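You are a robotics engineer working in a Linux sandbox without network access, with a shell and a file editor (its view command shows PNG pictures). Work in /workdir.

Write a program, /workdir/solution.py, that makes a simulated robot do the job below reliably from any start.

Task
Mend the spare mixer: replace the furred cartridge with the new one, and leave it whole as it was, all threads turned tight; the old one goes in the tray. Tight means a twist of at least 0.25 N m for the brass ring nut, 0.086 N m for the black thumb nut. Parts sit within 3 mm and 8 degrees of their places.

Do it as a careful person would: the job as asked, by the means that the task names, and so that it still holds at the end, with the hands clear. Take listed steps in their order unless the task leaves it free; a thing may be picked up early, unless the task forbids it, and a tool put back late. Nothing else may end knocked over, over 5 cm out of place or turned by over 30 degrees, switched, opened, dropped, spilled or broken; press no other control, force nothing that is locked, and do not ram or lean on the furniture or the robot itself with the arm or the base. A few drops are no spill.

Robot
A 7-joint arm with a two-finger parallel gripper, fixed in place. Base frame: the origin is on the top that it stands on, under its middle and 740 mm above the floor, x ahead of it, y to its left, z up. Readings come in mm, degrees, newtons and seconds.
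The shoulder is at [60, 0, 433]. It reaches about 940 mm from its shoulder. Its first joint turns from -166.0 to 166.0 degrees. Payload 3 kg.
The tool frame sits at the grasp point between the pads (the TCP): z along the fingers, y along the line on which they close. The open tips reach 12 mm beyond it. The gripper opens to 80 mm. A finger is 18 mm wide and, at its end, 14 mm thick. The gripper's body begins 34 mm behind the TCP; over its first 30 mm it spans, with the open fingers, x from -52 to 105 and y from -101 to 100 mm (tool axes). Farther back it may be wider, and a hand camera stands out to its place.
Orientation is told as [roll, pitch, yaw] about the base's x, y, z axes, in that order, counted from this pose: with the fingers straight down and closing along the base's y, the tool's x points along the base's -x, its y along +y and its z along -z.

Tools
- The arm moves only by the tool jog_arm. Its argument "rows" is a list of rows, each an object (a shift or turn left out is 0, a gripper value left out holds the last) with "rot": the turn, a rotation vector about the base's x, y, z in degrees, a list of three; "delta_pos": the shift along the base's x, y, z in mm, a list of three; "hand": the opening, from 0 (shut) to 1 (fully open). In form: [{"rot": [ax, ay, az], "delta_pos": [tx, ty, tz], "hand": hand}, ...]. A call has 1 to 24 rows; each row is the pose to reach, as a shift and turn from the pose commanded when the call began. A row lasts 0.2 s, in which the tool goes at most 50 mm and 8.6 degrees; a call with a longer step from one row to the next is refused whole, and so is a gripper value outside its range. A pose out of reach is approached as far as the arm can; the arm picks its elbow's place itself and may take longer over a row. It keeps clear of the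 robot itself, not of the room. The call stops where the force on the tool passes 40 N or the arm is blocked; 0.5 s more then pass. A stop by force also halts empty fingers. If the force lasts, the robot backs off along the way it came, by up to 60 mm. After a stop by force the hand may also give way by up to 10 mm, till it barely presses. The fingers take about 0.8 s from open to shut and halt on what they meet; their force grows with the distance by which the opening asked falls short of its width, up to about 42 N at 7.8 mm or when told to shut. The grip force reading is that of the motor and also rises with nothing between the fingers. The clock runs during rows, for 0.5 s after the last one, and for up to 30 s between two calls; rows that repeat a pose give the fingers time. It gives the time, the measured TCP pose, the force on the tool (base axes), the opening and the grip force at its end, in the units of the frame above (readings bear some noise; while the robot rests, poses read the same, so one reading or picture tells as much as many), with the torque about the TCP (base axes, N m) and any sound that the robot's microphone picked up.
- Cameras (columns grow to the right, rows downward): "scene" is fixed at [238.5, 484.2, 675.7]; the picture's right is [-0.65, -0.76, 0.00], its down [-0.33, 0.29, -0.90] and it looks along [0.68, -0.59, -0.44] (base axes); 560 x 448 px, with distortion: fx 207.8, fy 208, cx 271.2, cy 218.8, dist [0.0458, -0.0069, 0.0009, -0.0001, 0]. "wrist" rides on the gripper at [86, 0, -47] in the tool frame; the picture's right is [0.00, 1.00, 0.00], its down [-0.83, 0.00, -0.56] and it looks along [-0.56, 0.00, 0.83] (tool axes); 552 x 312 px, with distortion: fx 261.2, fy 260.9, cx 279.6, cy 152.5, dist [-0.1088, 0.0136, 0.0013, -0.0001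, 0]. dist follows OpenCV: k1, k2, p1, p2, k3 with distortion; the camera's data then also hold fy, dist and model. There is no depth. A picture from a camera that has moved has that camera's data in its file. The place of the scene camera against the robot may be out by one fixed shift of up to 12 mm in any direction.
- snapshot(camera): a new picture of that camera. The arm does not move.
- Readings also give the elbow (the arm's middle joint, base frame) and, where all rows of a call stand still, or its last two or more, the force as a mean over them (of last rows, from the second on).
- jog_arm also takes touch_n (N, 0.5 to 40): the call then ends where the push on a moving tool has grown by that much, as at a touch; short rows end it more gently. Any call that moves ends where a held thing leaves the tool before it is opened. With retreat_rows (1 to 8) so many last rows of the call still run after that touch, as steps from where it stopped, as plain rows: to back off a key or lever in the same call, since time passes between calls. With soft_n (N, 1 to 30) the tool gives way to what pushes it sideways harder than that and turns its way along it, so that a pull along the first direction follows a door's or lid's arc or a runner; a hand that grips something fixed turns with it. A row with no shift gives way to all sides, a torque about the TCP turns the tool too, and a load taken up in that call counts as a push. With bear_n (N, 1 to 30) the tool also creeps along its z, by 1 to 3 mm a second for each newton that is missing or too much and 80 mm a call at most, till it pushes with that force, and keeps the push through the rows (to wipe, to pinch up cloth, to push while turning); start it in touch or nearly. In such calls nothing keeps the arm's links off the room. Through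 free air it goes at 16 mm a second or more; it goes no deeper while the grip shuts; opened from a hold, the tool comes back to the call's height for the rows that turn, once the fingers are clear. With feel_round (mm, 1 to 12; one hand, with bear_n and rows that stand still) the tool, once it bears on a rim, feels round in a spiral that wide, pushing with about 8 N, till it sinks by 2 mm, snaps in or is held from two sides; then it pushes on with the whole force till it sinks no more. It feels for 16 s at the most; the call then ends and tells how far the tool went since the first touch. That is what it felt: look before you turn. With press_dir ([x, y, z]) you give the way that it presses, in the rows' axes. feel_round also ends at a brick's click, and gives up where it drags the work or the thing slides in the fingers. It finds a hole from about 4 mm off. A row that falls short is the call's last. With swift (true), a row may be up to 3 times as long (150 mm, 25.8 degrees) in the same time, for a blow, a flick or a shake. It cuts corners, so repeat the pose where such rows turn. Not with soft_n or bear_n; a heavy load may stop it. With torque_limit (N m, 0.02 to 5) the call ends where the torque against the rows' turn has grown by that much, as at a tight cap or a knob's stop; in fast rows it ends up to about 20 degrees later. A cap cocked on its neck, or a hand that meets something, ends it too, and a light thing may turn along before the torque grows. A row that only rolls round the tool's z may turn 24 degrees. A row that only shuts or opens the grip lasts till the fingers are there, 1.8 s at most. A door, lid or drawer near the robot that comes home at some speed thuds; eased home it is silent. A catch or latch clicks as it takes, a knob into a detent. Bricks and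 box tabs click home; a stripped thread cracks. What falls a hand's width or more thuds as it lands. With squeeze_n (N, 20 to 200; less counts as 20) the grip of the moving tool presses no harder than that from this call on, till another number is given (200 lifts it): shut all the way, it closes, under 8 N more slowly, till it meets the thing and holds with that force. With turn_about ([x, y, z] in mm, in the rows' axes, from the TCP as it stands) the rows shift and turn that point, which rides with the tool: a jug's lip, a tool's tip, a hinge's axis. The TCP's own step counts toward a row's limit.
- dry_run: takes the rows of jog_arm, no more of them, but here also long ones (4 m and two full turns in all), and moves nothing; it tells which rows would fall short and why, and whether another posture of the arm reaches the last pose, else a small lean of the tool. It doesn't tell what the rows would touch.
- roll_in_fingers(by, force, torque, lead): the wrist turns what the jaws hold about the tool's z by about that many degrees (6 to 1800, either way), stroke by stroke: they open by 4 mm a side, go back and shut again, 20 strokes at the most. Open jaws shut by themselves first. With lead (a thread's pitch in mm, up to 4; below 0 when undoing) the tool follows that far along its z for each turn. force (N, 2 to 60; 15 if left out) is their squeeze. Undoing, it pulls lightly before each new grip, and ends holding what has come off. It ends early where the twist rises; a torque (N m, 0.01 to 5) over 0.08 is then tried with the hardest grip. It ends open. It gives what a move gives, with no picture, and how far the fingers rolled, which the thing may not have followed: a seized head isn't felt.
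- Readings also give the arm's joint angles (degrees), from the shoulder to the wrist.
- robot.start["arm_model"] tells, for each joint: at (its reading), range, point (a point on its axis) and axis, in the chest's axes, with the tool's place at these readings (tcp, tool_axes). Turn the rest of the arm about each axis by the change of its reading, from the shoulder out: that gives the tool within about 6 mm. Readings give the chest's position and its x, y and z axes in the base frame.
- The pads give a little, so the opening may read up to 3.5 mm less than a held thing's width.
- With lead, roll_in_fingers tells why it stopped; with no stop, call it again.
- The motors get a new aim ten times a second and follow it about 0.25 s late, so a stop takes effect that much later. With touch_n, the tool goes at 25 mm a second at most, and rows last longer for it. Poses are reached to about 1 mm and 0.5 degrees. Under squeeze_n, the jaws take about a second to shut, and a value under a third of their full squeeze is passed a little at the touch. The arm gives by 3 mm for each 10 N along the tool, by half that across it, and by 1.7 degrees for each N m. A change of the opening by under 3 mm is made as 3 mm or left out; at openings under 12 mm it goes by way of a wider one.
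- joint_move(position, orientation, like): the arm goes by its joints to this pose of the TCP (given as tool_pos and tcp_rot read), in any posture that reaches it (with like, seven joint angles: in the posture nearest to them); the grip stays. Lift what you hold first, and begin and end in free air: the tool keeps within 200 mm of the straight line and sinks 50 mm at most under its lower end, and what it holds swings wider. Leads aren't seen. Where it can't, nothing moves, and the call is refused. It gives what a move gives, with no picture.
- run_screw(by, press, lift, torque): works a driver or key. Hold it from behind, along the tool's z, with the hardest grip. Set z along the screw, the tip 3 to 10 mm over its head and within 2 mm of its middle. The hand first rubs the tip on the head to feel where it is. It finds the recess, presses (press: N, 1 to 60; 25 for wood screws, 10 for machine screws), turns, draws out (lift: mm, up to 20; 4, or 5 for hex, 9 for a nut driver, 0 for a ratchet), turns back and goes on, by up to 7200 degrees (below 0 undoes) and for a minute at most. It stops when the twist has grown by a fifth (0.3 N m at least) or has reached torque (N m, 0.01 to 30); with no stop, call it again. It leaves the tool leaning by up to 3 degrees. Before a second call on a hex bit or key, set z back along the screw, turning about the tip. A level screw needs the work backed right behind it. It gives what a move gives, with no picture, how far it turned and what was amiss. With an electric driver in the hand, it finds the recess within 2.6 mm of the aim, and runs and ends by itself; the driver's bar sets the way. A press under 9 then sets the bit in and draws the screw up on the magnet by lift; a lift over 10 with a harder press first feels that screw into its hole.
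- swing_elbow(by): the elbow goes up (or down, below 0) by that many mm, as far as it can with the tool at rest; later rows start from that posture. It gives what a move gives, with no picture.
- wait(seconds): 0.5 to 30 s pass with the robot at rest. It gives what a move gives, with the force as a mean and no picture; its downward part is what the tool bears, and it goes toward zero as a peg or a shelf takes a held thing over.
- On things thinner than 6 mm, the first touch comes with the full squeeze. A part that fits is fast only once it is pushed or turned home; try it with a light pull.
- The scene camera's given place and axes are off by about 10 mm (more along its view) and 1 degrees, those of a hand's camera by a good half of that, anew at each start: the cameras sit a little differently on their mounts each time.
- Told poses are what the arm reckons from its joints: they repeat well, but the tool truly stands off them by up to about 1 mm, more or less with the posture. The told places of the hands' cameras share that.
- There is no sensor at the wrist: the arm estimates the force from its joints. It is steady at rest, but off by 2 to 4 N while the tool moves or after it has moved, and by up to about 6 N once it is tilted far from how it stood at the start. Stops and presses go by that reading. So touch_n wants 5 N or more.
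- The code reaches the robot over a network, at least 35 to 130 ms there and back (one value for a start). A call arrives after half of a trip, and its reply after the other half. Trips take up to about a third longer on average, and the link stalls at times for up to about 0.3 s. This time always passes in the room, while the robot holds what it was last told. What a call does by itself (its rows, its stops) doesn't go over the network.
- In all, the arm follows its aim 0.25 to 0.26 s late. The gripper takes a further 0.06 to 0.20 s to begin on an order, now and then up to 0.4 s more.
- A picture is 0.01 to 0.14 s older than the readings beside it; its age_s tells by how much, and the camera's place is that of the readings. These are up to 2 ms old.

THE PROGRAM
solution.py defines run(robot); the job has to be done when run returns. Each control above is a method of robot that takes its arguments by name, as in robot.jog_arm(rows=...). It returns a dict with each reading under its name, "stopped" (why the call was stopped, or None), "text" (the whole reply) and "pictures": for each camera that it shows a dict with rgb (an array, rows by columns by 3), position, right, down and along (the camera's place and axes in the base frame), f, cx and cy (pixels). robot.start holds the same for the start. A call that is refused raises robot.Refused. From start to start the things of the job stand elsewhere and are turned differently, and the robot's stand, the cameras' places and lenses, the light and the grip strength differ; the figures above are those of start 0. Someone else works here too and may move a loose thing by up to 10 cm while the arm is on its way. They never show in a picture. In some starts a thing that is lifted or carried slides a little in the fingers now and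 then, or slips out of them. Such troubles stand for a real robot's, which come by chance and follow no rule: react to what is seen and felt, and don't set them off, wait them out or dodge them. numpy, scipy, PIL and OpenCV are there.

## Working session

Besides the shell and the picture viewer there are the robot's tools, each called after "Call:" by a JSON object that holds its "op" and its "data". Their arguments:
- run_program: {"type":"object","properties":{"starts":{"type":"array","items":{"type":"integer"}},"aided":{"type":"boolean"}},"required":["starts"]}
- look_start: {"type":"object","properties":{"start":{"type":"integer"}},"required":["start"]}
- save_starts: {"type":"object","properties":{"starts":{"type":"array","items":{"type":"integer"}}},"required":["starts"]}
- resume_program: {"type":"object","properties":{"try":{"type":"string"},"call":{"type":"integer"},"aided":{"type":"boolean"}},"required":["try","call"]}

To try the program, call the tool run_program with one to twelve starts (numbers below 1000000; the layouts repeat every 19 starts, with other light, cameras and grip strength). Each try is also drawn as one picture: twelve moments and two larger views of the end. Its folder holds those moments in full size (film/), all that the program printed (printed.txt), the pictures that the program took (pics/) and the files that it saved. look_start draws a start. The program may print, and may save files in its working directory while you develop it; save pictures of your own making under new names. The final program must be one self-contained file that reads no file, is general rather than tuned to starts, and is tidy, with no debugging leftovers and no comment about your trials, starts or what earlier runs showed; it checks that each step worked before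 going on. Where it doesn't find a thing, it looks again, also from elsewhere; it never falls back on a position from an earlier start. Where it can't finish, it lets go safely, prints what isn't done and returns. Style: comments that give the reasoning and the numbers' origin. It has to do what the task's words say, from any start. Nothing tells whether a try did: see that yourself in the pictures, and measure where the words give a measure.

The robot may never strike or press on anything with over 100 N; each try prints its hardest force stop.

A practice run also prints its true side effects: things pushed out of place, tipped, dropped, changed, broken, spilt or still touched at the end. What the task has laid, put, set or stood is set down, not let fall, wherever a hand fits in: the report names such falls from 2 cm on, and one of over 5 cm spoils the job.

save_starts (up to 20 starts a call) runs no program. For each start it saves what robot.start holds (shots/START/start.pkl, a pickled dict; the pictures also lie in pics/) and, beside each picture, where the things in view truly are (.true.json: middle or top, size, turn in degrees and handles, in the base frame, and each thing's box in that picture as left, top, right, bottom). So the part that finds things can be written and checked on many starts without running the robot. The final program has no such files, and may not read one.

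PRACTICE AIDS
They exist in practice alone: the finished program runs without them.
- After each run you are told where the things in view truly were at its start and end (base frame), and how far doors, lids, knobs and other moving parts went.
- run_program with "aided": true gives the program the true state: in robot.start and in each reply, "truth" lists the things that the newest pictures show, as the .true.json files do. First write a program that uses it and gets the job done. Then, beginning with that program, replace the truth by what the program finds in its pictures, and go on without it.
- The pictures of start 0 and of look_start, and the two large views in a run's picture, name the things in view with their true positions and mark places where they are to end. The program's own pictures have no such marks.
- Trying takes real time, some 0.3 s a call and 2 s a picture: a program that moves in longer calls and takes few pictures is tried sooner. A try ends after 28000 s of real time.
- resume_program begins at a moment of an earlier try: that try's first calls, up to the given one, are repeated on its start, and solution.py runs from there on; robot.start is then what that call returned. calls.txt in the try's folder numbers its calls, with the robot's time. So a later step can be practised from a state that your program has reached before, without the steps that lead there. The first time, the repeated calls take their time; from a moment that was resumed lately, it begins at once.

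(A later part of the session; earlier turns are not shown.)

```bash
cd /workdir && cat src/c_fit.py src/d_find.py
```

```text
# -------------------------------------------------------------------- seeing

class View:
    """One picture. For the hand camera, mount is its pose in the tool frame.

    grey is the colour that a grey thing as light as the board has in it; till the board
    has been seen, that of warm room light is taken.
    """

    def __init__(self, picture, tool=None, mount=None, opening=0.0, grey=None):
        self.grey = np.array([86.0, 78, 70]) if grey is None else grey
        self.rgb = picture["rgb"].astype(np.float32)
        self.soft = cv2.GaussianBlur(self.rgb, (0, 0), 0.7)
        self.size = np.array(self.rgb.shape[1::-1])
        self.focal = np.array([picture["f"], picture.get("fy", picture["f"])])
        self.middle = np.array([picture["cx"], picture["cy"]])
        self.dist = np.array(picture.get("dist", np.zeros(5)), float)
        told = Pose(picture["position"], Rotation.from_matrix(
            np.c_[picture["right"], picture["down"], picture["along"]]).as_matrix())
        self.tool = tool or Pose()
        self.mount = mount or self.tool.inverse() @ told
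        self.fingers = finger_solids(opening) if tool else []

    @property
    def camera(self):
        return self.tool @ self.mount

    def project(self, points, camera=None):
        q = (camera or self.camera).into(points)
        depth = np.maximum(q[..., 2], 1.0)
        x, y = np.clip(q[..., 0] / depth, -3, 3), np.clip(q[..., 1] / depth, -3, 3)
        k1, k2, p1, p2, k3 = self.dist
        rr = np.minimum(x * x + y * y, 4.0)      # the lens polynomial folds back far outside
        gain = 1 + rr * (k1 + rr * (k2 + rr * k3))
        u = x * gain + 2 * p1 * x * y + p2 * (rr + 2 * x * x)
        v = y * gain + p1 * (rr + 2 * y * y) + 2 * p2 * x * y
        return np.stack([u, v], -1) * self.focal + self.middle

    def on_level(self, pixels, z):
        """Where the rays through these pixels meet the level z."""
        lens = np.array([[self.focal[0], 0, self.middle[0]],
                         [0, self.focal[1], self.middle[1]], [0, 0, 1]])
        flat = cv2.undistortPointsIter(np.array(pixels, float).reshape(-1, 1, 2), lens, self.dist,
                                       None, None, (cv2.TERM_CRITERIA_COUNT, 30, 0))[:, 0]
        camera = self.camera
        rays = np.c_[flat, np.ones(len(flat))] @ camera.R.T
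        return camera.p + rays * ((z - camera.p[2]) / np.minimum(rays[:, 2:], -1e-3))

    def frames(self, pixels, border=3):
        return np.all((pixels >= border) & (pixels <= self.size - 1 - border), axis=-1)

    def sample(self, pixels, image=None):
        image = self.soft if image is None else image
        where = [pixels[..., 1], pixels[..., 0]]
        return np.stack([ndimage.map_coordinates(layer, where, order=1, mode="nearest")
                         for layer in np.atleast_3d(image).transpose(2, 0, 1)], -1)

    def paint(self, name):
        """How much each pixel has this colour, 0 to 1. Logs of colour ratios don't change with shade."""
        tone = np.log((self.soft + 4) / self.grey)
        light = tone[..., 1]
        red, blue = tone[..., 0] - light, tone[..., 2] - light
        # The ramps lie between the measured (red, blue) of look-alikes: board (-0.25, 0.27),
        # new cartridge (-0.5, 0.5, less in glare), wood (0.2, -0.2), brass (0.2, -1), tray
        # and lug (0.9, 0), fur (0.07, -0.18), and chrome and black (0, 0).
        plain = (np.abs(blue - red), 0.28, 0.14)
        ramps = {
            "blue": [(blue - red, 0.2, 0.32)],
            "deep blue": [(blue - red, 0.57, 0.75)],
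            "wood": [(red - blue, 0.15, 0.25), (np.abs(red + blue), 0.4, 0.25)],
            "brass": [(red + blue, -0.25, -0.5)],
            "red": [(red + blue, 0.15, 0.45), (red, 0.15, 0.35)],
            "fur": [(red + blue, -0.03, -0.09), (red - blue, 0.5, 0.35), (red - blue, 0.05, 0.15)],
            "chrome": [plain, (light, -0.2, 0.1)],
            "black": [plain, (light, -0.05, -0.3)],
        }[name]
        paint = np.prod([np.clip((value - none) / (full - none), 0, 1) for value, none, full in ramps],
                        axis=0, dtype=np.float32)
        return np.maximum(paint, self.paint("blue") / 5) if name == "deep blue" else paint

    def sees(self, points, things=()):
        """Which points are in the picture and not behind a finger or one of the (solids, pose)."""
        seen = self.frames(self.project(points))
        eye = self.camera.p
        for finger in self.fingers:
            a, b = self.tool.into(points), self.tool.into(eye)
            t = np.sort([(side - a) / (b - a + 1e-9) for side in (finger.low, finger.high)], axis=0)
            seen &= np.maximum(t[0].max(-1), 0) > np.minimum(t[1].min(-1), 1)
        if things and seen.any():
            rays = eye - points[seen]
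            rays /= np.linalg.norm(rays, axis=1, keepdims=True)
            walk = points[seen, None] + rays[:, None] * np.geomspace(1, 220, 40)[:, None]
            clear = np.ones(len(rays), bool)
            for solids, pose in things:
                local = pose.into(walk)
                for solid in solids:
                    clear &= ~solid.holds(local).any(1)
            seen[seen] = clear
        return seen

    def shows(self, points, paint):
        """Which points are in sight and have this paint."""
        return self.sees(points) & (self.sample(self.project(points), paint)[..., 0] > 0.5)

    def outline(self, solids, pose, others=(), pixels_apart=3.0):
        """A thing's visible edges: points in its own frame, their pixels, and normals there."""
        eye = pose.into(self.camera.p)
        points, ways = [], []
        for solid in solids:
            far = np.linalg.norm(solid.edges(eye, 1e3)[0].mean(0) - eye)
            found = solid.edges(eye, pixels_apart * far / self.focal[0])
            points.append(found[0])
            ways.append(found[1])
        points, ways = np.vstack(points), np.vstack(ways)
        seen = self.sees(pose.out(points), [(solids, pose), *others])
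        points, ways = points[seen], ways[seen]
        pixels = self.project(pose.out(points))
        along = self.project(pose.out(points + 0.1 * ways)) - pixels
        along /= np.linalg.norm(along, axis=1, keepdims=True) + 1e-12
        return points, pixels, along[:, ::-1] * (1, -1)

    def nearest_edges(self, pixels, normals, reach):
        """How far along each normal the best colour step lies, and a weight of 0 to 1 for it."""
        steps = np.arange(-reach - 1, reach + 1.25, 0.5)
        line = pixels[:, None] + normals[:, None] * steps[:, None]
        side = normals[:, None, ::-1] * (1, -1)
        colours = (self.sample(line - side) + self.sample(line) + self.sample(line + side)) / 3
        slope = np.linalg.norm(colours[:, 3:] - colours[:, :-3], axis=-1) / 1.5
        steps = (steps[3:] + steps[:-3]) / 2
        inner = slope[:, 1:-1]
        peaks = (inner >= slope[:, :-2]) & (inner >= slope[:, 2:])
        # A near edge counts for more than a strong one: reflections on chrome are strong too.
        merit = peaks * inner / (inner + 8) * np.exp(-(steps[1:-1] / reach) ** 2)
        rows, best = np.arange(len(pixels)), merit.argmax(1) + 1
        a, b, c = slope[rows, best - 1], slope[rows, best], slope[rows, best + 1]
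        offsets = steps[best] + 0.25 * np.clip((a - c) / np.minimum(a - 2 * b + c, -1e-6), -1, 1)
        # Grain alone gives slopes of up to about 2 grey levels a pixel.
        return offsets, np.clip((b - 2) / 5, 0, 1) * (merit.max(1) > 0)


def fit_edges(views, solids, place, spread, reaches, others=(), mount=None):
    """Fit a model's edges to the pictures.

    place(x) gives the model's pose for the unknowns x, which start at 0 and are
    expected within spread; mount(x), if given, the camera's. reaches are the search
    widths in pixels, round by round. Gives x and the share of the model's visible
    edges that then lie on an edge of the pictures.
    """
    spread = np.array(spread, float)
    x = np.zeros(len(spread))

    def misses(x, matches):
        pose = place(x)
        return np.concatenate([
            np.sum((view.project(pose.out(points), mount and view.tool @ mount(x)) - found) * normals, 1)
            for view, points, found, normals in matches])

    for reach in reaches:
        matches, weights = [], []
        for view in views:
            if mount:
                view.mount = mount(x)
            points, pixels, normals = view.outline(solids, place(x), others)
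            offsets, weight = view.nearest_edges(pixels, normals, reach)
            matches.append((view, points, pixels + normals * offsets[:, None], normals))
            weights.append(weight)
        weights = np.concatenate(weights)
        if len(weights) < 12:
            return x, 0.0
        miss = misses(x, matches)
        slopes = np.stack([(misses(x + step, matches) - miss) / 0.01
                           for step in 0.01 * np.eye(len(x))], 1)
        change = np.zeros(len(x))
        for scale in np.geomspace(reach, max(0.4, reach / 5), 6):
            trust = weights / (1 + ((miss + slopes @ change) / scale) ** 2) ** 2
            change = -np.linalg.solve(slopes.T @ (slopes * trust[:, None]) + np.diag(spread ** -2),
                                      slopes.T @ (trust * miss) + x / spread ** 2)
        x = x + change
    # Real edges are rounded, which puts them up to 0.6 mm off the model's.
    slack = max(0.8, 0.6 * views[-1].focal[0] / np.linalg.norm(views[-1].camera.p - place(x).p))
    return x, float(np.mean(np.minimum(1, 2 * weights) * (np.abs(miss + slopes @ change) < slack)))


def fit_pose(views, solids, pose, reaches, shift=(5, 5, 1), swing=(1, 1, 6), others=(), axes=None):
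    """The pose near this one that fits the pictures best, and how well (0 to 1).

    shift and swing tell how far it may be off along and about the axes (the base's if none).
    """
    axes = np.eye(3) if axes is None else axes

    def place(x):
        return Pose(pose.p + axes @ x[:3], turn(axes @ x[3:]) @ pose.R)

    x, score = fit_edges(views, solids, place, [*shift, *swing], reaches, others)
    return place(x), score


FLAT = (3, 3, 0.001), (0.001, 0.001, 4)     # shift and swing of a thing that stays on the ground


def level_grid(middle, half, cell, z):
    """Points on a level, as [row along y, column along x]."""
    steps = np.arange(-half, half + 1, cell)
    x, y = np.meshgrid(middle[0] + steps, middle[1] + steps)
    return np.stack([x, y, np.full(x.shape, float(z))], -1)


def find_board(views):
    """The board's middle and long way, roughly: the best blue oblong of its size. None if there's none."""
    cell = 8
    grid = level_grid(SHOULDER, 1000, cell, BOARD_TOP)
    votes = np.zeros(grid.shape[:2], np.float32)
    for view in views:
        # What isn't blue may only be hidden, so it counts for less.
        votes += view.sees(grid) * np.where(view.shows(grid, view.paint("blue")), 1, -0.3)
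    half = (BOARD.high - BOARD.low)[:2] / 2
    near = level_grid((0, 0), 44 * cell, cell, 0)
    best, found = 0.2, None
    for yaw in range(0, 180, 2):
        outside = np.max(np.abs(upright((0, 0, 0), yaw).into(near)[..., :2]) - half, -1)
        shape = np.select([outside < 0, outside < 40], [1, -0.5]) / np.sum(outside < 0)
        match = cv2.filter2D(votes, -1, shape.astype(np.float32), borderType=cv2.BORDER_CONSTANT)
        if match.max() > best:
            best, found = match.max(), upright(grid.reshape(-1, 3)[match.argmax()], yaw)
    return found


def board_grey(view, board):
    """View.grey for this camera and light, from the colour of the board."""
    pixels = view.project(board.out([(x, y, 0) for x in range(-250, 251, 10) for y in range(-80, 81, 10)]))
    colours = view.sample(pixels)[view.sample(pixels, view.paint("blue"))[:, 0] > 0.5]
    return (np.median(colours, 0) + 4) / np.exp([-0.25, 0, 0.27])


def calibrate(views, mixer, solids, reaches, hiding=()):
    """Fit the mixer's pose and the camera's mount (which is left in the views) together.

    The camera sits up to 15 mm off its told place. As the hand turns, that error
    turns with it and the mixer's doesn't, so views from all round tell them apart.
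    """
    mount = views[0].mount

    def place(x):
        return upright(mixer.p + [x[0], x[1], 0], mixer.yaw + x[2])

    def remount(x):
        return Pose(mount.p + x[3:6], turn(x[6:]) @ mount.R)

    x, score = fit_edges(views, solids, place, (10, 10, 2, 7, 7, 7, 0.7, 0.7, 0.7), reaches,
                         [(hiding, mixer)], remount)
    for view in views:
        view.mount = remount(x)
    return place(x), score


def find_mixer(views, board):
    """The mixer's pose and the fit's score, from views all round and the board's rough place.

    The board's long, lone edges come first, since they are found from far off. They
    leave open at which end the spout is; the mixer's own edges tell that.
    """
    middle = Pose((BOARD.low + BOARD.high) / 2 * X + BOARD_TOP * Z)
    mixer, _ = calibrate(views, board @ middle.inverse(), [BOARD], (24, 16, 10, 6, 3), WHOLE)
    ends = [mixer @ middle @ upright((0, 0, 0), yaw) @ middle.inverse() for yaw in (0, 180)]
    scores = [fit_pose(views, WHOLE[1:], end, (4, 3, 2), (3, 3, 3), (0.1, 0.1, 0.1))[1] for end in ends]
    return calibrate(views, ends[np.argmax(scores)], [BOARD] + WHOLE, (6, 4, 3, 2, 2))


def attitudes(part):
    """The ways in which a part can lie (upright, on its side, upside down), each turned every way."""
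    def all_round(attitude):
        return [turn(Z * yaw) @ attitude for yaw in range(0, 360, 10)]

    if part in (TRAY, MIXER):
        return [all_round(np.eye(3))]
    if part is LEVER:
        return [all_round(turn(X * roll) @ turn(Y * dip)) for roll, dip in ((0, 0), (180, 5), (90, 0), (-90, 0))]
    ways = [[np.eye(3)], all_round(turn(Y * -90)), [turn(X * 180)]]
    return ways[:2] if LUG in part.solids else ways


def painted(view, part, pose):
    """The share of the part's bulk that has its colour in the picture."""
    pixels = view.project(pose.out(part.solids[0].edges(1e3 * X, 3)[0]))
    inside = np.zeros(view.rgb.shape[:2], np.uint8)
    cv2.fillConvexPoly(inside, cv2.convexHull(pixels.round().astype(np.int32)), 1)
    return float(view.paint(part.colour)[inside > 0].sum() / max(inside.sum(), 1))


def likeness(view, part, pose, score):
    """How sure it is that the part is there. Mirroring sides and bores leave a third in its colour."""
    return score * min(1, painted(view, part, pose) / 0.3)


def search(view, part, level, others):
    """Look all over a picture for a part. level(point) is the height of what lies under a point.

    Patches of the part's colour are tried with each way in which it can lie. Gives a
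    list of (likeness, pose), the best first.
    """
    far = np.linalg.norm(view.on_level([view.middle], BOARD_TOP)[0] - view.camera.p)
    size = part.radius * view.focal[0] / far
    paint = view.paint(part.colour)
    blobs = cv2.GaussianBlur(paint, (0, 0), 0.6 * size) - 0.7 * cv2.GaussianBlur(paint, (0, 0), 1.8 * size)
    rows, columns = np.nonzero((blobs == ndimage.maximum_filter(blobs, int(2 * size))) & (blobs > 0.08))
    if not len(rows):
        return []
    patches = np.c_[columns, rows][np.argsort(-blobs[rows, columns])]
    spots = view.on_level(patches, BOARD_TOP + part.middle[2])
    patches = patches[view.sees(spots, others) & np.isfinite([level(spot) for spot in spots])][:6]

    smooth = cv2.GaussianBlur(view.rgb, (0, 0), max(0.8, size / 20))
    slope = np.stack(np.gradient(smooth, axis=(1, 0)), -1)
    steps = np.unique(np.linspace(-size, size, 19).round())
    shifts = np.stack(np.meshgrid(steps, steps), -1).reshape(-1, 1, 2)
    reaches = (max(2, round(size / 6)), 2, 2)

    def laid(attitude, pixel):
        rise = part.resting(attitude, np.zeros(3)).out(part.middle)[2]
        under = np.nan_to_num(level(view.on_level([pixel], BOARD_TOP / 2 + rise)[0]))
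        return part.resting(attitude, at_height(view.on_level([pixel], under + rise)[0], under))

    def slid(attitude, patch):
        """The best few of the outline's shifts round the patch: edges should run along it, not across."""
        _, pixels, normals = view.outline(part.shape, laid(attitude, patch), pixels_apart=max(3, size / 4))
        if len(pixels) < 8:
            return []
        column, row = np.clip((pixels + shifts).round().astype(int), 0, view.size - 1).T
        across, along = (np.linalg.norm(np.einsum("psck,pk->psc", slope[row, column], way), axis=-1)
                         for way in (normals, normals[:, ::-1] * (1, -1)))
        merit = np.mean(np.maximum(across - along, 0) / (across + 4), 0)
        peaks = merit == ndimage.maximum_filter(merit.reshape(len(steps), -1), 3).ravel()
        return [(merit[i], attitude, patch + shifts[i, 0]) for i in np.flatnonzero(peaks)]

    found = []
    for patch in patches:
        for way in attitudes(part):
            guesses = [guess for attitude in way for guess in slid(attitude, patch)]
            fits = [fit_pose([view], part.shape, laid(attitude, pixel), reaches, (5, 5, 3), others=others)
                    for _, attitude, pixel in sorted(guesses, key=first, reverse=True)[:4]]
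            found += sorted(((likeness(view, part, *fit), fit[0]) for fit in fits), key=first)[-1:]
    return sorted(found, key=first, reverse=True)


def turn_to_lug(views, pose):
    """A cartridge's pose with x through its red lug, or None if no picture shows that."""
    spins = np.arange(0, 360, 3)
    spots = pose.out([19.5 * towards(spin) + z * Z for spin in spins for z in (24, 27, 30)])
    red = sum(view.sample(view.project(spots), view.paint("red"))[:, 0] * view.sees(spots, [(CARTRIDGE, pose)])
              for view in views).reshape(len(spins), -1).mean(1)
    red = ndimage.gaussian_filter1d(red, 2, mode="wrap") - ndimage.uniform_filter1d(red, 20, mode="wrap")
    return pose @ upright((0, 0, 0), spins[red.argmax()]) if red.max() > 0.25 else None
```

```bash
cd /workdir && cat src/e_arm.py src/f_bench.py
```

```text
# -------------------------------------------------------------------- moving
# A pose of the hand is kept as an aim: [x, y, z, lean about x, lean about y, yaw]. The
# yaw isn't wrapped, since it tells how far the wrist is wound.

DOWN = np.diag([-1.0, 1, -1])       # the tool's axes with no lean and no yaw
WIDE = 80.0                         # the full opening


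def aim_at(point, yaw, lean=(0, 0)):
    return np.array([*point, *lean[:2], yaw], float)


def raised(aim, by):
    return aim + aim_at(Z * by, 0)


def backed(aim, by):
    """An aim so far behind this one, along the fingers."""
    return aim - aim_at(pose_of(aim).R[:, 2] * by, 0)


def pose_of(aim):
    return Pose(aim[:3], turn([aim[3], aim[4], 0]) @ turn(Z * aim[5]) @ DOWN)


def easy_yaw(point):
    """The hand's yaw over this point with the last joint in mid range (-209 to 119)."""
    return heading(point - SHOULDER) + 45


def easiest(yaw, point):
    """This yaw, give or take whole turns, with the wrist wound least."""
    return easy_yaw(point) + wrap(yaw - easy_yaw(point))


def aim_of(pose, near_yaw):
    hinge = np.cross(-Z, pose.R[:, 2])
    lean = hinge * (180 - pose.tilt) / max(np.linalg.norm(hinge), 1e-9)
    yaw = heading((turn(-lean) @ pose.R @ DOWN)[:, 0])
    return aim_at(pose.p, near_yaw + wrap(yaw - near_yaw), lean)


class Joints:
    """The arm's kinematics, from the model that the robot tells."""

    def __init__(self, start):
        model = start["arm_model"]
        chest = Pose(start["chest position"], np.transpose(start["chest axes"]))
        self.at, self.range = np.array(model["at"]), np.array(model["range"])
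        self.points, self.axes = chest.out(model["point"]), np.array(model["axis"]) @ chest.R.T
        self.tool = chest @ Pose(model["tcp"], np.transpose(model["tool_axes"]))

    def posture(self, aim):
        """Joint angles and the wrist's place for an aim, with the elbow straight up; None out of reach."""
        goal, bearing = pose_of(aim), heading(aim[:3] - SHOULDER)
        angles = np.array([bearing, 15, 0, 130, 0, 55, bearing - aim[5]])
        moving = [0, 1, 3, 4, 5, 6]
        for _ in range(25):
            link, points, axes = Pose(), [], []
            for point, axis, change in zip(self.points, self.axes, angles - self.at):
                points.append(link.out(point))
                axes.append(link.R @ axis)
                link = link @ Pose(point, turn(axis * change)) @ Pose(-point)
            tool = link @ self.tool
            miss = np.r_[goal.p - tool.p, turn_vector(goal.R @ tool.R.T)]
            if np.abs(miss).max() < 0.2:
                inside = (angles > self.range[:, 0] + 8) & (angles < self.range[:, 1] - 8)
                # With the elbow straighter than 45 degrees the arm is at the end of its reach.
                return (angles, points[5]) if inside.all() and angles[3] > 45 else None
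            slopes = np.c_[np.radians(np.cross(axes, tool.p - points)), axes].T
            step = np.linalg.lstsq(slopes[:, moving], miss, rcond=1e-4)[0]
            angles[moving] += step * min(1, 20 / np.abs(step).max())
        return None


class Arm:
    """The robot's controls in terms of aims. It keeps the aim last given, since rows count from that."""

    def __init__(self, robot):
        self.robot = robot
        self.joints = Joints(robot.start)
        self.reply = robot.start
        self.aim = self.at
        self.holding, self.width = None, 0.0    # the part in the fingers, and the opening on it
        self.heard = ""
        self.barred = []                    # aims that the arm has fallen short of
        self.mount = self.grey = None       # of the hand camera, once they are known

    @property
    def pose(self):
        attitude = Rotation.from_euler("xyz", self.reply["tcp_rot"], degrees=True).as_matrix()
        return Pose(self.reply["tool_pos"], attitude @ DOWN)

    @property
    def at(self):
        """The measured pose, as an aim."""
        return aim_of(self.pose, heading(self.pose.p - SHOULDER) - self.reply["joint angles"][6])

    @property
    def opening(self):
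        return self.reply["opening"]

    @property
    def upward_force(self):
        return self.reply["contact_force"][2]

    def look(self):
        picture = self.robot.snapshot(camera="wrist")["pictures"]["wrist"]
        return View(picture, self.pose, self.mount, self.opening, self.grey)

    def note(self, reply):
        """Keep a reply, and watch the fingers: slack or shut ones have lost what they held."""
        self.reply = reply
        self.heard += str(reply.get("heard", ""))
        part = self.holding
        if part and (reply["grip_force"] < 8 or self.opening < 2 or "left the tool" in reply["text"]):
            self.holding, self.aim = None, self.at
            raise Setback(f"the {part.name} has slipped out of the fingers")
        if part and abs(self.opening - self.width) > 4:
            self.width, self.aim = self.opening, self.at
            raise Setback(f"the {part.name} has shifted in the fingers")

    def follow(self, aims, opening=None, **options):
        """Go through these aims, a row each. Tells whether the hand got to the end unstopped."""
        hand = {} if opening is None else {"hand": float(np.clip(opening / WIDE, 0, 1))}
        for first in range(0, len(aims), 24):
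            start, batch = pose_of(self.aim), aims[first:first + 24]
            rows = [{"delta_pos": (goal.p - start.p).tolist(),
                     "rot": turn_vector(goal.R @ start.R.T).tolist(), **hand} for goal in map(pose_of, batch)]
            self.note(self.robot.jog_arm(rows=rows, **options))
            short = "out of reach" in self.reply["text"]
            self.aim = self.at if short or self.reply["stopped"] else np.array(batch[-1])
            if short:
                self.barred.append(aims[-1])
                raise Setback("a pose was out of the arm's reach")
            if self.reply["stopped"]:
                return False
        return True

    def go(self, aim, step=40.0, rest=0, **options):
        """Go straight to an aim by so many mm a row, and stay there for rest rows."""
        way = aim - self.aim
        only_rolls = np.abs(way[:5]).max() < 1e-6 and np.abs(aim[3:5]).max() < 1e-6
        rows = int(max(np.linalg.norm(way[:3]) / step, np.linalg.norm(way[3:]) / (22 if only_rolls else 7.5))) + 1
        return self.follow([self.aim + way * min(1, row / rows) for row in range(1, rows + rest + 1)], **options)

    def settle(self, aim):
        """In free air, bring the reading onto the aim: friction leaves the arm up to 1 mm off."""
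        for _ in range(3):
            miss = np.abs(aim - self.at)
            if miss[:2].max() < 0.25 and miss[2:].max() < 0.5:
                break
            self.aim = self.at
            self.go(aim, rest=1)
        self.aim = np.array(aim)

    def straighten(self):
        """In free air, put the elbow back up. It creeps aside as the arm works, which uses up the wrist's range."""
        posture = self.joints.posture(self.aim)
        if abs(self.reply["joint angles"][2]) > 15 and posture:
            goal = pose_of(self.aim)
            orientation = Rotation.from_matrix(goal.R @ DOWN).as_euler("xyz", degrees=True)
            with contextlib.suppress(self.robot.Refused):
                self.note(self.robot.joint_move(position=goal.p.tolist(), orientation=orientation.tolist(),
                                                like=posture[0].tolist()))

    def shut(self, part):
        """Shut the fingers on a part; tells whether they read its width."""
        self.go(self.aim, rest=1, opening=0)
        self.width = self.opening
        self.holding = part if abs(self.width - part.width) < 4.5 else None
        return bool(self.holding)

    def open(self, opening):
        self.holding = None
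        self.go(self.aim, opening=opening)


# ----------------------------------------------------------------- the bench

# Measured in pictures of the hand: its flat body, the box and the camera at its sides, the flange, the wrist.
HAND = [Block((-22, -103, -105), (22, 103, -34)), Block((-53, -25, -95), (-22, 25, -44)),
        Block((22, -28, -100), (110, 28, -36)), Block((-46, -103, -145), (46, 103, -100)),
        Block((-60, -60, -290), (60, 60, -145))]
HAND_CORNERS = np.vstack([block.corners for block in HAND])
# The robot's own foot plate, which juts out over the table, and its first link.
STAND = [Block((-190, -110, 0), (160, 232, 100)), Round((100, 95), (500, 95), pose=Pose(SHOULDER * X))]


class Bench:
    """What stands where, and how much room that leaves the hand."""

    CELL, HALF = 10, 600        # of the map of the table

    def __init__(self, mixer, views):
        self.board = mixer      # the mixer's frame as it was found; the mixer itself stands loose
        self.where = {MIXER: mixer}
        self.where.update({part: self.seat(part) for part in (OLD, RING_NUT, COLLAR, LEVER, THUMB_NUT)})
        self.cells = mixer.out(level_grid((0, 0), self.HALF, self.CELL, 0))
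        self.table = self.map_table(views)
        self.to_edge = self.CELL * ndimage.distance_transform_edt(self.table)
        self.fixed = np.vstack([hull_points(STAND), self.map_cover()])

    def map_table(self, views):
        """The cells that show wood or board. The closing bridges glare and what stands on them."""
        top = np.any([view.shows(self.cells, view.paint("wood") + view.paint("blue")) for view in views], axis=0)
        pieces = ndimage.label(ndimage.binary_opening(top, iterations=2))[0]
        top = pieces == np.argmax(np.bincount(pieces.ravel())[1:]) + 1
        return ndimage.binary_fill_holes(ndimage.binary_closing(top, np.ones((3, 15))))

    def map_cover(self):
        """Points over what hides the table top, like the leaflet: 265 high and less steep than 2 in 1."""
        outline = np.zeros(self.table.shape, np.uint8)
        cv2.fillConvexPoly(outline, cv2.convexHull(np.argwhere(self.table)[:, ::-1].astype(np.int32)), 1)
        depth = ndimage.distance_transform_edt(~self.table)
        covered = ndimage.binary_opening((outline > 0) & ~self.table, iterations=2) & (depth < 20)
        return self.cells[covered] + np.outer(np.minimum(2 * self.CELL * depth[covered], 270), Z)

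    @property
    def mixer(self):
        return self.where[MIXER]

    def seat(self, part):
        return self.mixer @ Pose(Z * part.seat)

    def note(self, part, pose):
        """Keep a thing's pose. The parts on the mixer go along with it."""
        if part is MIXER:
            shift = pose @ self.mixer.inverse()
            self.where.update({rider: shift @ self.where[rider] for rider in filter(self.on_mixer, self.where)})
        self.where[part] = pose

    def on_mixer(self, part):
        """Whether a part is in its seat or somewhere along the stud above it."""
        foot = self.where[part].p
        return apart(foot, self.mixer.p) < 15 and OLD.seat - 5 < foot[2] < entry(part) + 2

    def in_tray(self, part):
        return self.level(self.where[part].out(part.middle)) == self.where[TRAY].p[2] + TRAY_FLOOR

    def inland(self, points):
        """How far these points are from the edge of the free table top."""
        cells = np.round((self.board.into(points)[:, :2] + self.HALF) / self.CELL).astype(int)
        column, row = np.clip(cells, 0, len(self.table) - 1).T
        return self.to_edge[row, column]

    def levels(self, points, but=None):
        """The height of what lies under these points; nan beyond the table."""
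        levels = np.where(self.inland(points) > 0, 0.0, np.nan)
        tops = [(BOARD, self.board, BOARD_TOP)]
        tops += [(part.solids[0], self.where[part], top) for part, top in ((MIXER, BODY[0].high[2]), (TRAY, TRAY_FLOOR))
                 if part in self.where and part is not but]
        for block, pose, top in tops:
            local = pose.into(points)
            levels[np.all(((local > block.low) & (local < block.high))[:, :2], 1)] = pose.p[2] + top
        return levels

    def level(self, point, but=None):
        return self.levels(np.array([point]), but)[0]

    def things(self, but=None):
        """The (solids, pose) that may hide something in a picture."""
        return [(part.solids, pose) for part, pose in self.where.items() if part is not but]

    def obstacles(self, but=None):
        return np.vstack([self.fixed] + [pose.out(part.points) for part, pose in self.where.items()
                                         if part is not but])

    def room(self, aim, obstacles, opening, load=()):
        """The least gap between the obstacles and the hand with its fingers and the blocks of its load."""
        tool = pose_of(aim)
        near = tool.into(obstacles[np.sum((obstacles - tool.out(-100 * Z)) ** 2, 1) < 230 ** 2])
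        corners = tool.out(HAND_CORNERS)
        return min(np.min(corners[:, 2] - np.nan_to_num(self.levels(corners))),
                   *(block.distance(near) for block in (*HAND, *finger_solids(opening), *load)))
```

```bash
cd /workdir && cat src/g_hand.py
```

```text
# ------------------------------------------------------------------ handling

GAP = 20.0          # kept to anything else on the way; a part may slide 10 mm down in the fingers
PLAY = 16.0         # by which the fingers open wider than a part
CLEAR = 215.0       # a height of the TCP at which the empty hand passes over the mixer
SURE = 0.42         # of a likeness: a thing in view gives 0.55 or more, a wrong fit about 0.3


class Handler:
    """Finds loose things, takes them up and puts them down."""

    def __init__(self, robot):
        self.robot = robot
        self.arm = Arm(robot)
        self.bench = None
        self.camera = None      # a view of the hand camera, for working out what others would show
        self.held = None        # the held part's pose in the tool frame
        self.missed = None      # the thing that wasn't where it should be

    # ---- looking

    def look_down(self, point, yaw, height=450):
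        """A picture from high over a point. Leaning by 34 degrees points the camera straight down."""
        arm, outward = self.arm, towards(heading(point - SHOULDER))
        point = SHOULDER + np.clip(apart(point, SHOULDER), 350, 650) * outward
        aim = aim_at(at_height(point, height) + 45 * towards(yaw), easiest(yaw, point), 34 * towards(yaw + 90))
        arm.go(raised(arm.aim, max(0, min(330, height) - arm.aim[2])))
        arm.go(aim, rest=1, opening=WIDE)
        return arm.look()

    def look_round(self, point, height, turns):
        """Pictures from over a point with the wrist at these angles from its middle."""
        views = []
        for angle in turns:
            self.arm.go(aim_at(at_height(point, height), easy_yaw(point) + angle), rest=1)
            self.arm.straighten()
            views.append(self.arm.look())
        return views

    def survey(self):
        """Find the mixer, the true place of the hand camera, the table's extent and what stands on it."""
        arm, pictures = self.arm, self.robot.start["pictures"]
        wide = [View(pictures["scene"]), View(pictures["wrist"], arm.pose, opening=arm.opening)]
        for bearing in heading(arm.pose.p - SHOULDER) + np.array([0, -40, 40, 0]):
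            board = find_board(wide)
            if board:
                across = min((board.yaw - 90, board.yaw + 90), key=lambda yaw: abs(wrap(yaw - easy_yaw(board.p))))
                views = [self.look_down(board.p, across)]
                wide += views
                board = find_board(views)
            if board:
                arm.grey = views[0].grey = board_grey(views[0], board)
                views += self.look_round(board.p, 310, (120, 0, -120))
                mixer, score = find_mixer(views, board)
                if score > 0.55:
                    views += self.look_round(mixer.p, CLEAR, (-120, 0, 120))
                    mixer, _ = calibrate(views, mixer, [BOARD] + WHOLE, (5, 3, 2, 2))
                    arm.mount, self.camera, self.bench = views[0].mount, views[0], Bench(mixer, views)
                    trace("survey", mixer.p, mixer.yaw, score, arm.mount.p)
                    for part in (TRAY, NEW):
                        self.bench.note(part, (self.sight(part, views[0]) or [self.locate(part)])[0])
                    return
            wide.append(self.look_down(SHOULDER + 480 * towards(bearing), bearing + 90))
        raise Trouble("the mixer is nowhere to be seen")

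    def sight(self, part, view):
        """The part's likeliest poses in one picture, if there are any."""
        found = search(view, part, lambda point: self.bench.level(point, part), self.bench.things(part))
        trace("sight", part.name, [(f[0], f[1].p, f[1].tilt) for f in found[:3]])
        return [pose for like, pose in found[:3] if like > SURE]

    def look_at(self, part, point, sides):
        """A near picture of a point of a part, from a side that isn't yet in sides; None if there is no such."""
        bench, view = self.bench, copy.copy(self.camera)
        obstacles, others = bench.obstacles(), bench.things(part)
        targets = point + part.radius * np.array([X, Y, -X, -Y])
        options = []
        for angle, height, back, aside in itertools.product(range(-135, 136, 45), (110, 150, 200, 260),
                                                            (10, 60, 120, 200, -40), (0, -70, 70, -140, 140)):
            yaw = easy_yaw(point) + angle
            aim = aim_at(upright(point, yaw).out([-back, aside, height]), yaw)
            ray = pose_of(aim).out(view.mount.p) - point
            if all(abs(wrap(heading(ray) - side)) > 55 for side in sides):
                options.append((np.linalg.norm(ray) + abs(aside) / 2 + abs(yaw - self.arm.aim[5]) / 10, aim))
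        for _, aim in sorted(options, key=first):
            view.tool = pose_of(aim)
            if view.sees(targets, others).all() and bench.room(aim, obstacles, WIDE) > GAP and self.reaches(aim):
                sides.append(heading(view.camera.p - point))
                self.travel(aim, WIDE)
                return self.arm.look()
        return None

    def examine(self, part, point):
        """The pose of a part near this point on which near pictures from two sides agree, or None."""
        views, guesses, sides = [], [], []
        others = self.bench.things(part)
        while len(sides) < 2 + 2 * bool(views):
            view = self.look_at(part, point, sides)
            if not view:
                return None
            found = self.sight(part, view)
            if not found and not views:
                continue
            views, guesses = views + [view], guesses + found
            pose, _ = max((fit_pose(views, part.shape, guess, (6, 4, 2, 2), (5, 5, 5), (3, 3, 6), others)
                           for guess in guesses), key=lambda fit: sum(likeness(view, part, *fit) for view in views))
            point, pose = pose.out(part.middle), self.grounded(part, pose, views)
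            likes = [likeness(view, part, *fit_pose([view], part.shape, pose, (2, 2), others=others)) for view in views]
            trace("examine", part.name, likes, pose.p, pose.tilt, pose.yaw)
            if LUG in part.solids and pose.tilt < 45:
                pose = turn_to_lug(views, pose)
            if pose and sum(like > SURE for like in likes) >= 2:
                return pose
        return None

    def grounded(self, part, pose, views):
        """A pose that is nearly upright on the ground, fitted anew to be just that."""
        middle = pose.out(part.middle)
        rest = part.resting(turn(Z * pose.yaw), at_height(middle, self.bench.level(middle, part)))
        if pose.tilt < 9 and abs(rest.p[2] - pose.p[2]) < 5:
            return fit_pose(views, part.shape, rest, (4, 2, 2), *FLAT, self.bench.things(part))[0]
        return pose

    def locate(self, part):
        """Find a thing: first near its last known place, then from over the whole bench."""
        bench = self.bench
        last = bench.where[part].out(part.middle) if part in bench.where else bench.board.p
        # The hand can't go low while it isn't known where the mixer is.
        pose = None if part is MIXER else self.examine(part, at_height(last, 25))
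        corners = bench.board.out([(-110, -110, 0), (190, -110, 0), (190, 110, 0), (-110, 110, 0)])
        for spot, height in ((last, 300), *((corner, 320) for corner in corners), (bench.board.p, 450)):
            if pose:
                break
            with contextlib.suppress(Setback):
                guesses = self.sight(part, self.look_down(spot, easy_yaw(spot), height))
                while guesses and not pose:
                    bench.note(part, guesses[0])
                    pose = self.examine(part, guesses[0].out(part.middle))
                    guesses = [guess for guess in guesses if apart(guess.p, guesses[0].p) > 50]
        if not pose:
            raise Trouble(f"the {part.name} is nowhere to be seen")
        bench.note(part, pose)
        return pose

    def confirm(self, part):
        """Check in a picture from here that a thing is where it should be. Gives its exact pose."""
        arm, bench, view = self.arm, self.bench, self.arm.look()
        others = bench.things(part) + ([(arm.holding.solids, arm.pose @ self.held)] if arm.holding else [])
        pose, score = fit_pose([view], part.shape, bench.where[part], (6, 4, 2, 2), *FLAT, others)
        trace("confirm", part.name, score, painted(view, part, pose), pose.p - bench.where[part].p, wrap(pose.yaw - bench.where[part].yaw))
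        if likeness(view, part, pose, score) < SURE:
            self.missed = part
            raise Setback(f"the {part.name} isn't where it was")
        return pose

    def check_hold(self):
        """See how the part sits in the fingers. Tells whether it has at most slid straight down.

        From this close the picture is about 1 mm off, and more along its line of sight, so
        small changes and those that don't make for a clearly better fit are not believed.
        """
        part, view = self.arm.holding, self.arm.look()
        pose, axes = view.tool @ self.held, view.tool.R
        slid, score = max((fit_pose([view], part.shape, Pose(-Z * slide) @ pose, (6, 4, 2, 2), (0.02, 0.02, 2),
                                    (0.02, 0.02, 0.5)) for slide in range(-9, 28, 3)), key=second)
        free, best = max((fit_pose([view], part.shape, view.tool @ Pose(Z * slide, turn(Y * swing)) @ self.held,
                                   (8, 5, 3, 2), (3, 0.3, 3), (0.5, 5, 0.5), axes=axes)
                          for slide in (0, 5, 10) for swing in (-12, 0, 12)), key=second)
        shift = free.out(part.middle) - pose.out(part.middle)
        askew = best > score + 0.12 and (np.hypot(*shift[:2]) > 2.5 or (pose.inverse() @ free).tilt > 5)
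        trace("hold", part.name, score, slid.p[2] - pose.p[2], "free", best, axes.T @ shift, (pose.inverse() @ free).tilt, askew)
        if max(score, best) < SURE:
            return False
        if askew or abs(slid.p[2] - pose.p[2]) > 1.8:
            self.held = view.tool.inverse() @ (free if askew else slid)
        return not askew

    # ---- getting about

    def load(self):
        """Boxes round the held part's solids, in the tool frame."""
        part = self.arm.holding
        corners = [solid.edges(1e3 * X, 5)[0] for solid in part.solids] if part else []
        return [Block(points.min(0), points.max(0), pose=self.held) for points in corners]

    def reaches(self, aim):
        """Whether the arm gets there with its wrist, which is about 70 mm round, well clear."""
        if any(apart(aim, bar) < 40 and abs(aim[5] - bar[5]) < 45 for bar in self.arm.barred):
            return False
        _, wrist = self.arm.joints.posture(aim) or (None, np.zeros(3))
        return wrist[2] > 130 and np.linalg.norm(self.bench.obstacles() - wrist, axis=1).min() > 90

    def travel(self, aim, opening=None):
        """Go up, across and down to an aim, as high as what is in the way requires."""
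        arm, load = self.arm, self.load()
        obstacles = self.bench.obstacles(arm.holding)
        widest = max(arm.opening, opening or 0)
        steps = 2 + int(max(apart(aim, arm.aim) / 15, np.abs(aim - arm.aim)[3:].max() / 6))
        for height in max(arm.aim[2], aim[2]) + np.arange(0, 300, 15):
            up, over = raised(arm.aim, height - arm.aim[2]), raised(aim, height - aim[2])
            if all(self.bench.room(way, obstacles, widest, load) > GAP for way in np.linspace(up, over, steps)):
                break
        for corner in (up, over, aim):
            if np.abs(corner - arm.aim).max() > 0.1 or (opening and abs(opening - arm.opening) > 3):
                if not arm.go(corner, opening=opening):
                    raise Setback("the hand met something on its way")
            if corner is over:
                arm.straighten()

    # ---- taking up and putting down

    def yaw_to_fit(self, held):
        """The hand's yaw over the mixer that turns a part held like this the mixer's way."""
        mixer = self.bench.mixer
        return easiest(mixer.yaw - (Pose(R=DOWN) @ held).yaw, mixer.p)

    def ready(self, part, aim):
        """Whether a part that is taken at this aim can go onto the mixer without a new grip."""
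        pose = self.bench.where[part]
        wound = self.yaw_to_fit(pose_of(aim).inverse() @ pose) - easy_yaw(self.bench.mixer.p)
        return pose.tilt < 3 and not aim[3:5].any() and abs(wound) < 150

    def grasp(self, part):
        """The best aim for taking a part as it lies. The hand may swing about the line on which it closes."""
        bench, pose = self.bench, self.bench.where[part]
        obstacles, own = bench.obstacles(part), pose.out(part.points)
        lying = 45 < pose.tilt < 135
        yaws = heading(pose.R[:, 2]) + np.array([0, 180]) if lying else pose.yaw + np.array(part.ways)
        point = pose.out(Z * part.grip if pose.tilt < 45 or LUG in part.solids else part.middle)
        # However it swings, the tips go no deeper than with a straight hand, and not to the ground.
        floor = own[:, 2].min() + max(1.5, (part.grip - 12) * (pose.tilt < 45))
        fingers = [Block(*np.sort([(-9, side * (part.width / 2 + 3), -30), (9, side * (part.width / 2 + 20), 12)], axis=0))
                   for side in (-1, 1)]
        options = []
        for yaw, swing in itertools.product(yaws, range(-40, 51, 5 if len(yaws) < 5 else 10)):
            aim = aim_at(point, easiest(yaw, point), swing * towards(yaw + 90))
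            aim = raised(aim, max(0, floor - pose_of(aim).out([(-9, 0, 12), (9, 0, 12)])[:, 2].min()))
            tool, room = pose_of(aim), bench.room(aim, obstacles, part.width + PLAY)
            if room > 2 and all(block.distance(tool.into(own)) > 0 for block in (*fingers, HAND[0])):
                tilt, _ = self.righting(part, tool.inverse() @ pose)
                wound = abs(aim[5] - easy_yaw(point) + 20)
                options.append((2 * tilt + 0.3 * abs(swing) + 0.02 * wound - 25 * self.ready(part, aim)
                                - 2 * min(room, 12), aim))
        for _, aim in sorted(options, key=first):
            way = ((backed(aim, 25), part.width + PLAY), (backed(aim, 55), WIDE), (raised(backed(aim, 55), 40), WIDE))
            if all(bench.room(stop, obstacles, opening) > 2 for stop, opening in way) and self.reaches(aim):
                return aim
        raise Trouble(f"the hand can't get at the {part.name}")

    @staticmethod
    def righting(part, held):
        """The least tilt with which a part held like this can be put down, and the hand's swing for it."""
        points, options = held.out(part.points), []
        for swing in range(-72, 73, 2):
            attitude = turn(Y * swing) @ DOWN
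            if np.min(HAND_CORNERS @ attitude[2]) > np.min(points @ attitude[2]) + 8:
                options.append((Pose(R=attitude @ held.R).tilt, swing))
        return min(options)

    def close_on(self, part, aim):
        """Go the last bit to an aim, stopping at any touch, and shut the fingers on the part."""
        arm = self.arm
        arm.settle(arm.aim)
        if not arm.go(aim, step=4, touch_n=8) and np.linalg.norm((arm.at - aim)[:3]) > 2:
            raise Setback(f"the fingers met something over the {part.name}")
        if not arm.shut(part):
            raise Setback(f"the fingers missed the {part.name}")
        trace("grip", part.name, arm.opening, arm.at - aim)
        self.held = arm.pose.inverse() @ self.bench.where[part]
        self.held.p[1] -= self.held.out(part.middle)[1]     # the fingers centre it

    def pick(self, part):
        """Take up a loose part, keeping it in view on the way down."""
        arm, bench, aim = self.arm, self.bench, self.grasp(part)
        trace("pick", part.name, aim)
        self.travel(backed(aim, 55), WIDE)
        for distance, opening in ((40, WIDE), (30, part.width + PLAY)):
            shift = self.confirm(part) @ bench.where[part].inverse()
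            bench.note(part, shift @ bench.where[part])
            aim = aim_of(shift @ pose_of(aim), aim[5])
            arm.go(backed(aim, distance), opening=opening)
        self.close_on(part, aim)
        if not arm.go(backed(arm.aim, 40), step=10):
            raise Setback(f"the {part.name} is caught on something")

    def free_spots(self):
        """(cost, spot) for parking a part: near the mixer, and where nothing would roll off the table."""
        bench = self.bench
        spots = bench.board.out([(x, y, 0) for x in range(-235, 320, 15) for y in range(-180, 181, 15)])
        spots[:, 2] = bench.levels(spots)
        return [(apart(spot, bench.mixer.p) / 10 + max(0, 130 - inland) / 3 + 5 * (spot[2] == 0), spot)
                for spot, inland in zip(spots, bench.inland(spots))
                if spot[2] in (0, BOARD_TOP) and 310 < apart(spot, SHOULDER) < 700]

    def set_down_aim(self, spots, margin, tips):
        """The aim that stands the held part on the best of these (cost, spot) that leaves room.

        The ground has to be even for margin round its foot. tips are angles by which the
        hand may lean outward to reach farther.
        """
        bench, part = self.bench, self.arm.holding
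        obstacles, load = bench.obstacles(part), self.load()
        _, swing = self.righting(part, self.held)
        rim = (part.radius + margin) * np.array([towards(angle) for angle in range(0, 360, 30)])
        spots = [(cost, spot) for cost, spot in spots if np.all(bench.levels(spot + rim) == spot[2])]
        yaws = [(abs(angle) / 10, self.yaw_to_fit(self.held) + angle) for angle in range(-180, 180, 30)]
        options = [(cost + turned + abs(wrap(yaw - easy_yaw(spot) + 20)) / 30 + 2 * tip, spot, yaw, tip)
                   for cost, spot in spots for turned, yaw in yaws for tip in tips]
        best, aim = np.inf, None
        for cost, spot, yaw, tip in sorted(options, key=first):
            if cost > best:
                break
            lean = swing * towards(yaw + 90) - tip * towards(heading(spot - SHOULDER) + 90)
            attitude = pose_of(aim_at(spot, yaw, lean)).R @ self.held.R
            option = aim_of(part.resting(attitude, spot) @ self.held.inverse(), easy_yaw(spot))
            room = min(bench.room(option, obstacles, part.width + PLAY),
                       bench.room(option, obstacles, part.width, load) * 8 / margin)
            cost += 2 * max(0, GAP - room)
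            if room > 6 and cost < best and self.reaches(option) and all(
                    bench.room(raised(option, by), obstacles, part.width, load) > 6 for by in range(30, 160, 25)):
                best, aim = cost, option
        if aim is None:
            raise Trouble(f"there is no room to put the {part.name} down")
        trace("put", part.name, aim, best)
        return aim

    def put_down(self, spots, margin=8, tips=(0,), into=None):
        """Stand the held part on one of these spots, going by touch for the last bit, and let go."""
        arm, bench, part = self.arm, self.bench, self.arm.holding
        for _ in range(2):
            aim = self.set_down_aim(spots, margin, tips)
            self.travel(raised(aim, 45))
            if self.check_hold():
                break
        if into and apart(self.confirm(into).p, bench.where[into].p) > 2 * margin:
            self.missed = into
            raise Setback(f"the {into.name} has been moved")
        arm.go(raised(aim, -2), step=2, touch_n=6)
        pose = arm.pose @ self.held
        middle = pose.out(part.middle)
        attitude = turn(Z * pose.yaw) if pose.tilt < 20 else pose.R
        bench.note(part, part.resting(attitude, at_height(middle, bench.level(middle))))
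        trace("down", part.name, arm.at - aim, arm.upward_force, bench.where[part].p)
        self.let_go(part)
        arm.open(WIDE)

    def let_go(self, part):
        """Open the fingers and draw them off the part."""
        arm, self.held = self.arm, None
        arm.open(max(arm.opening, part.width + PLAY))
        arm.go(backed(arm.aim, 50), step=15)
```

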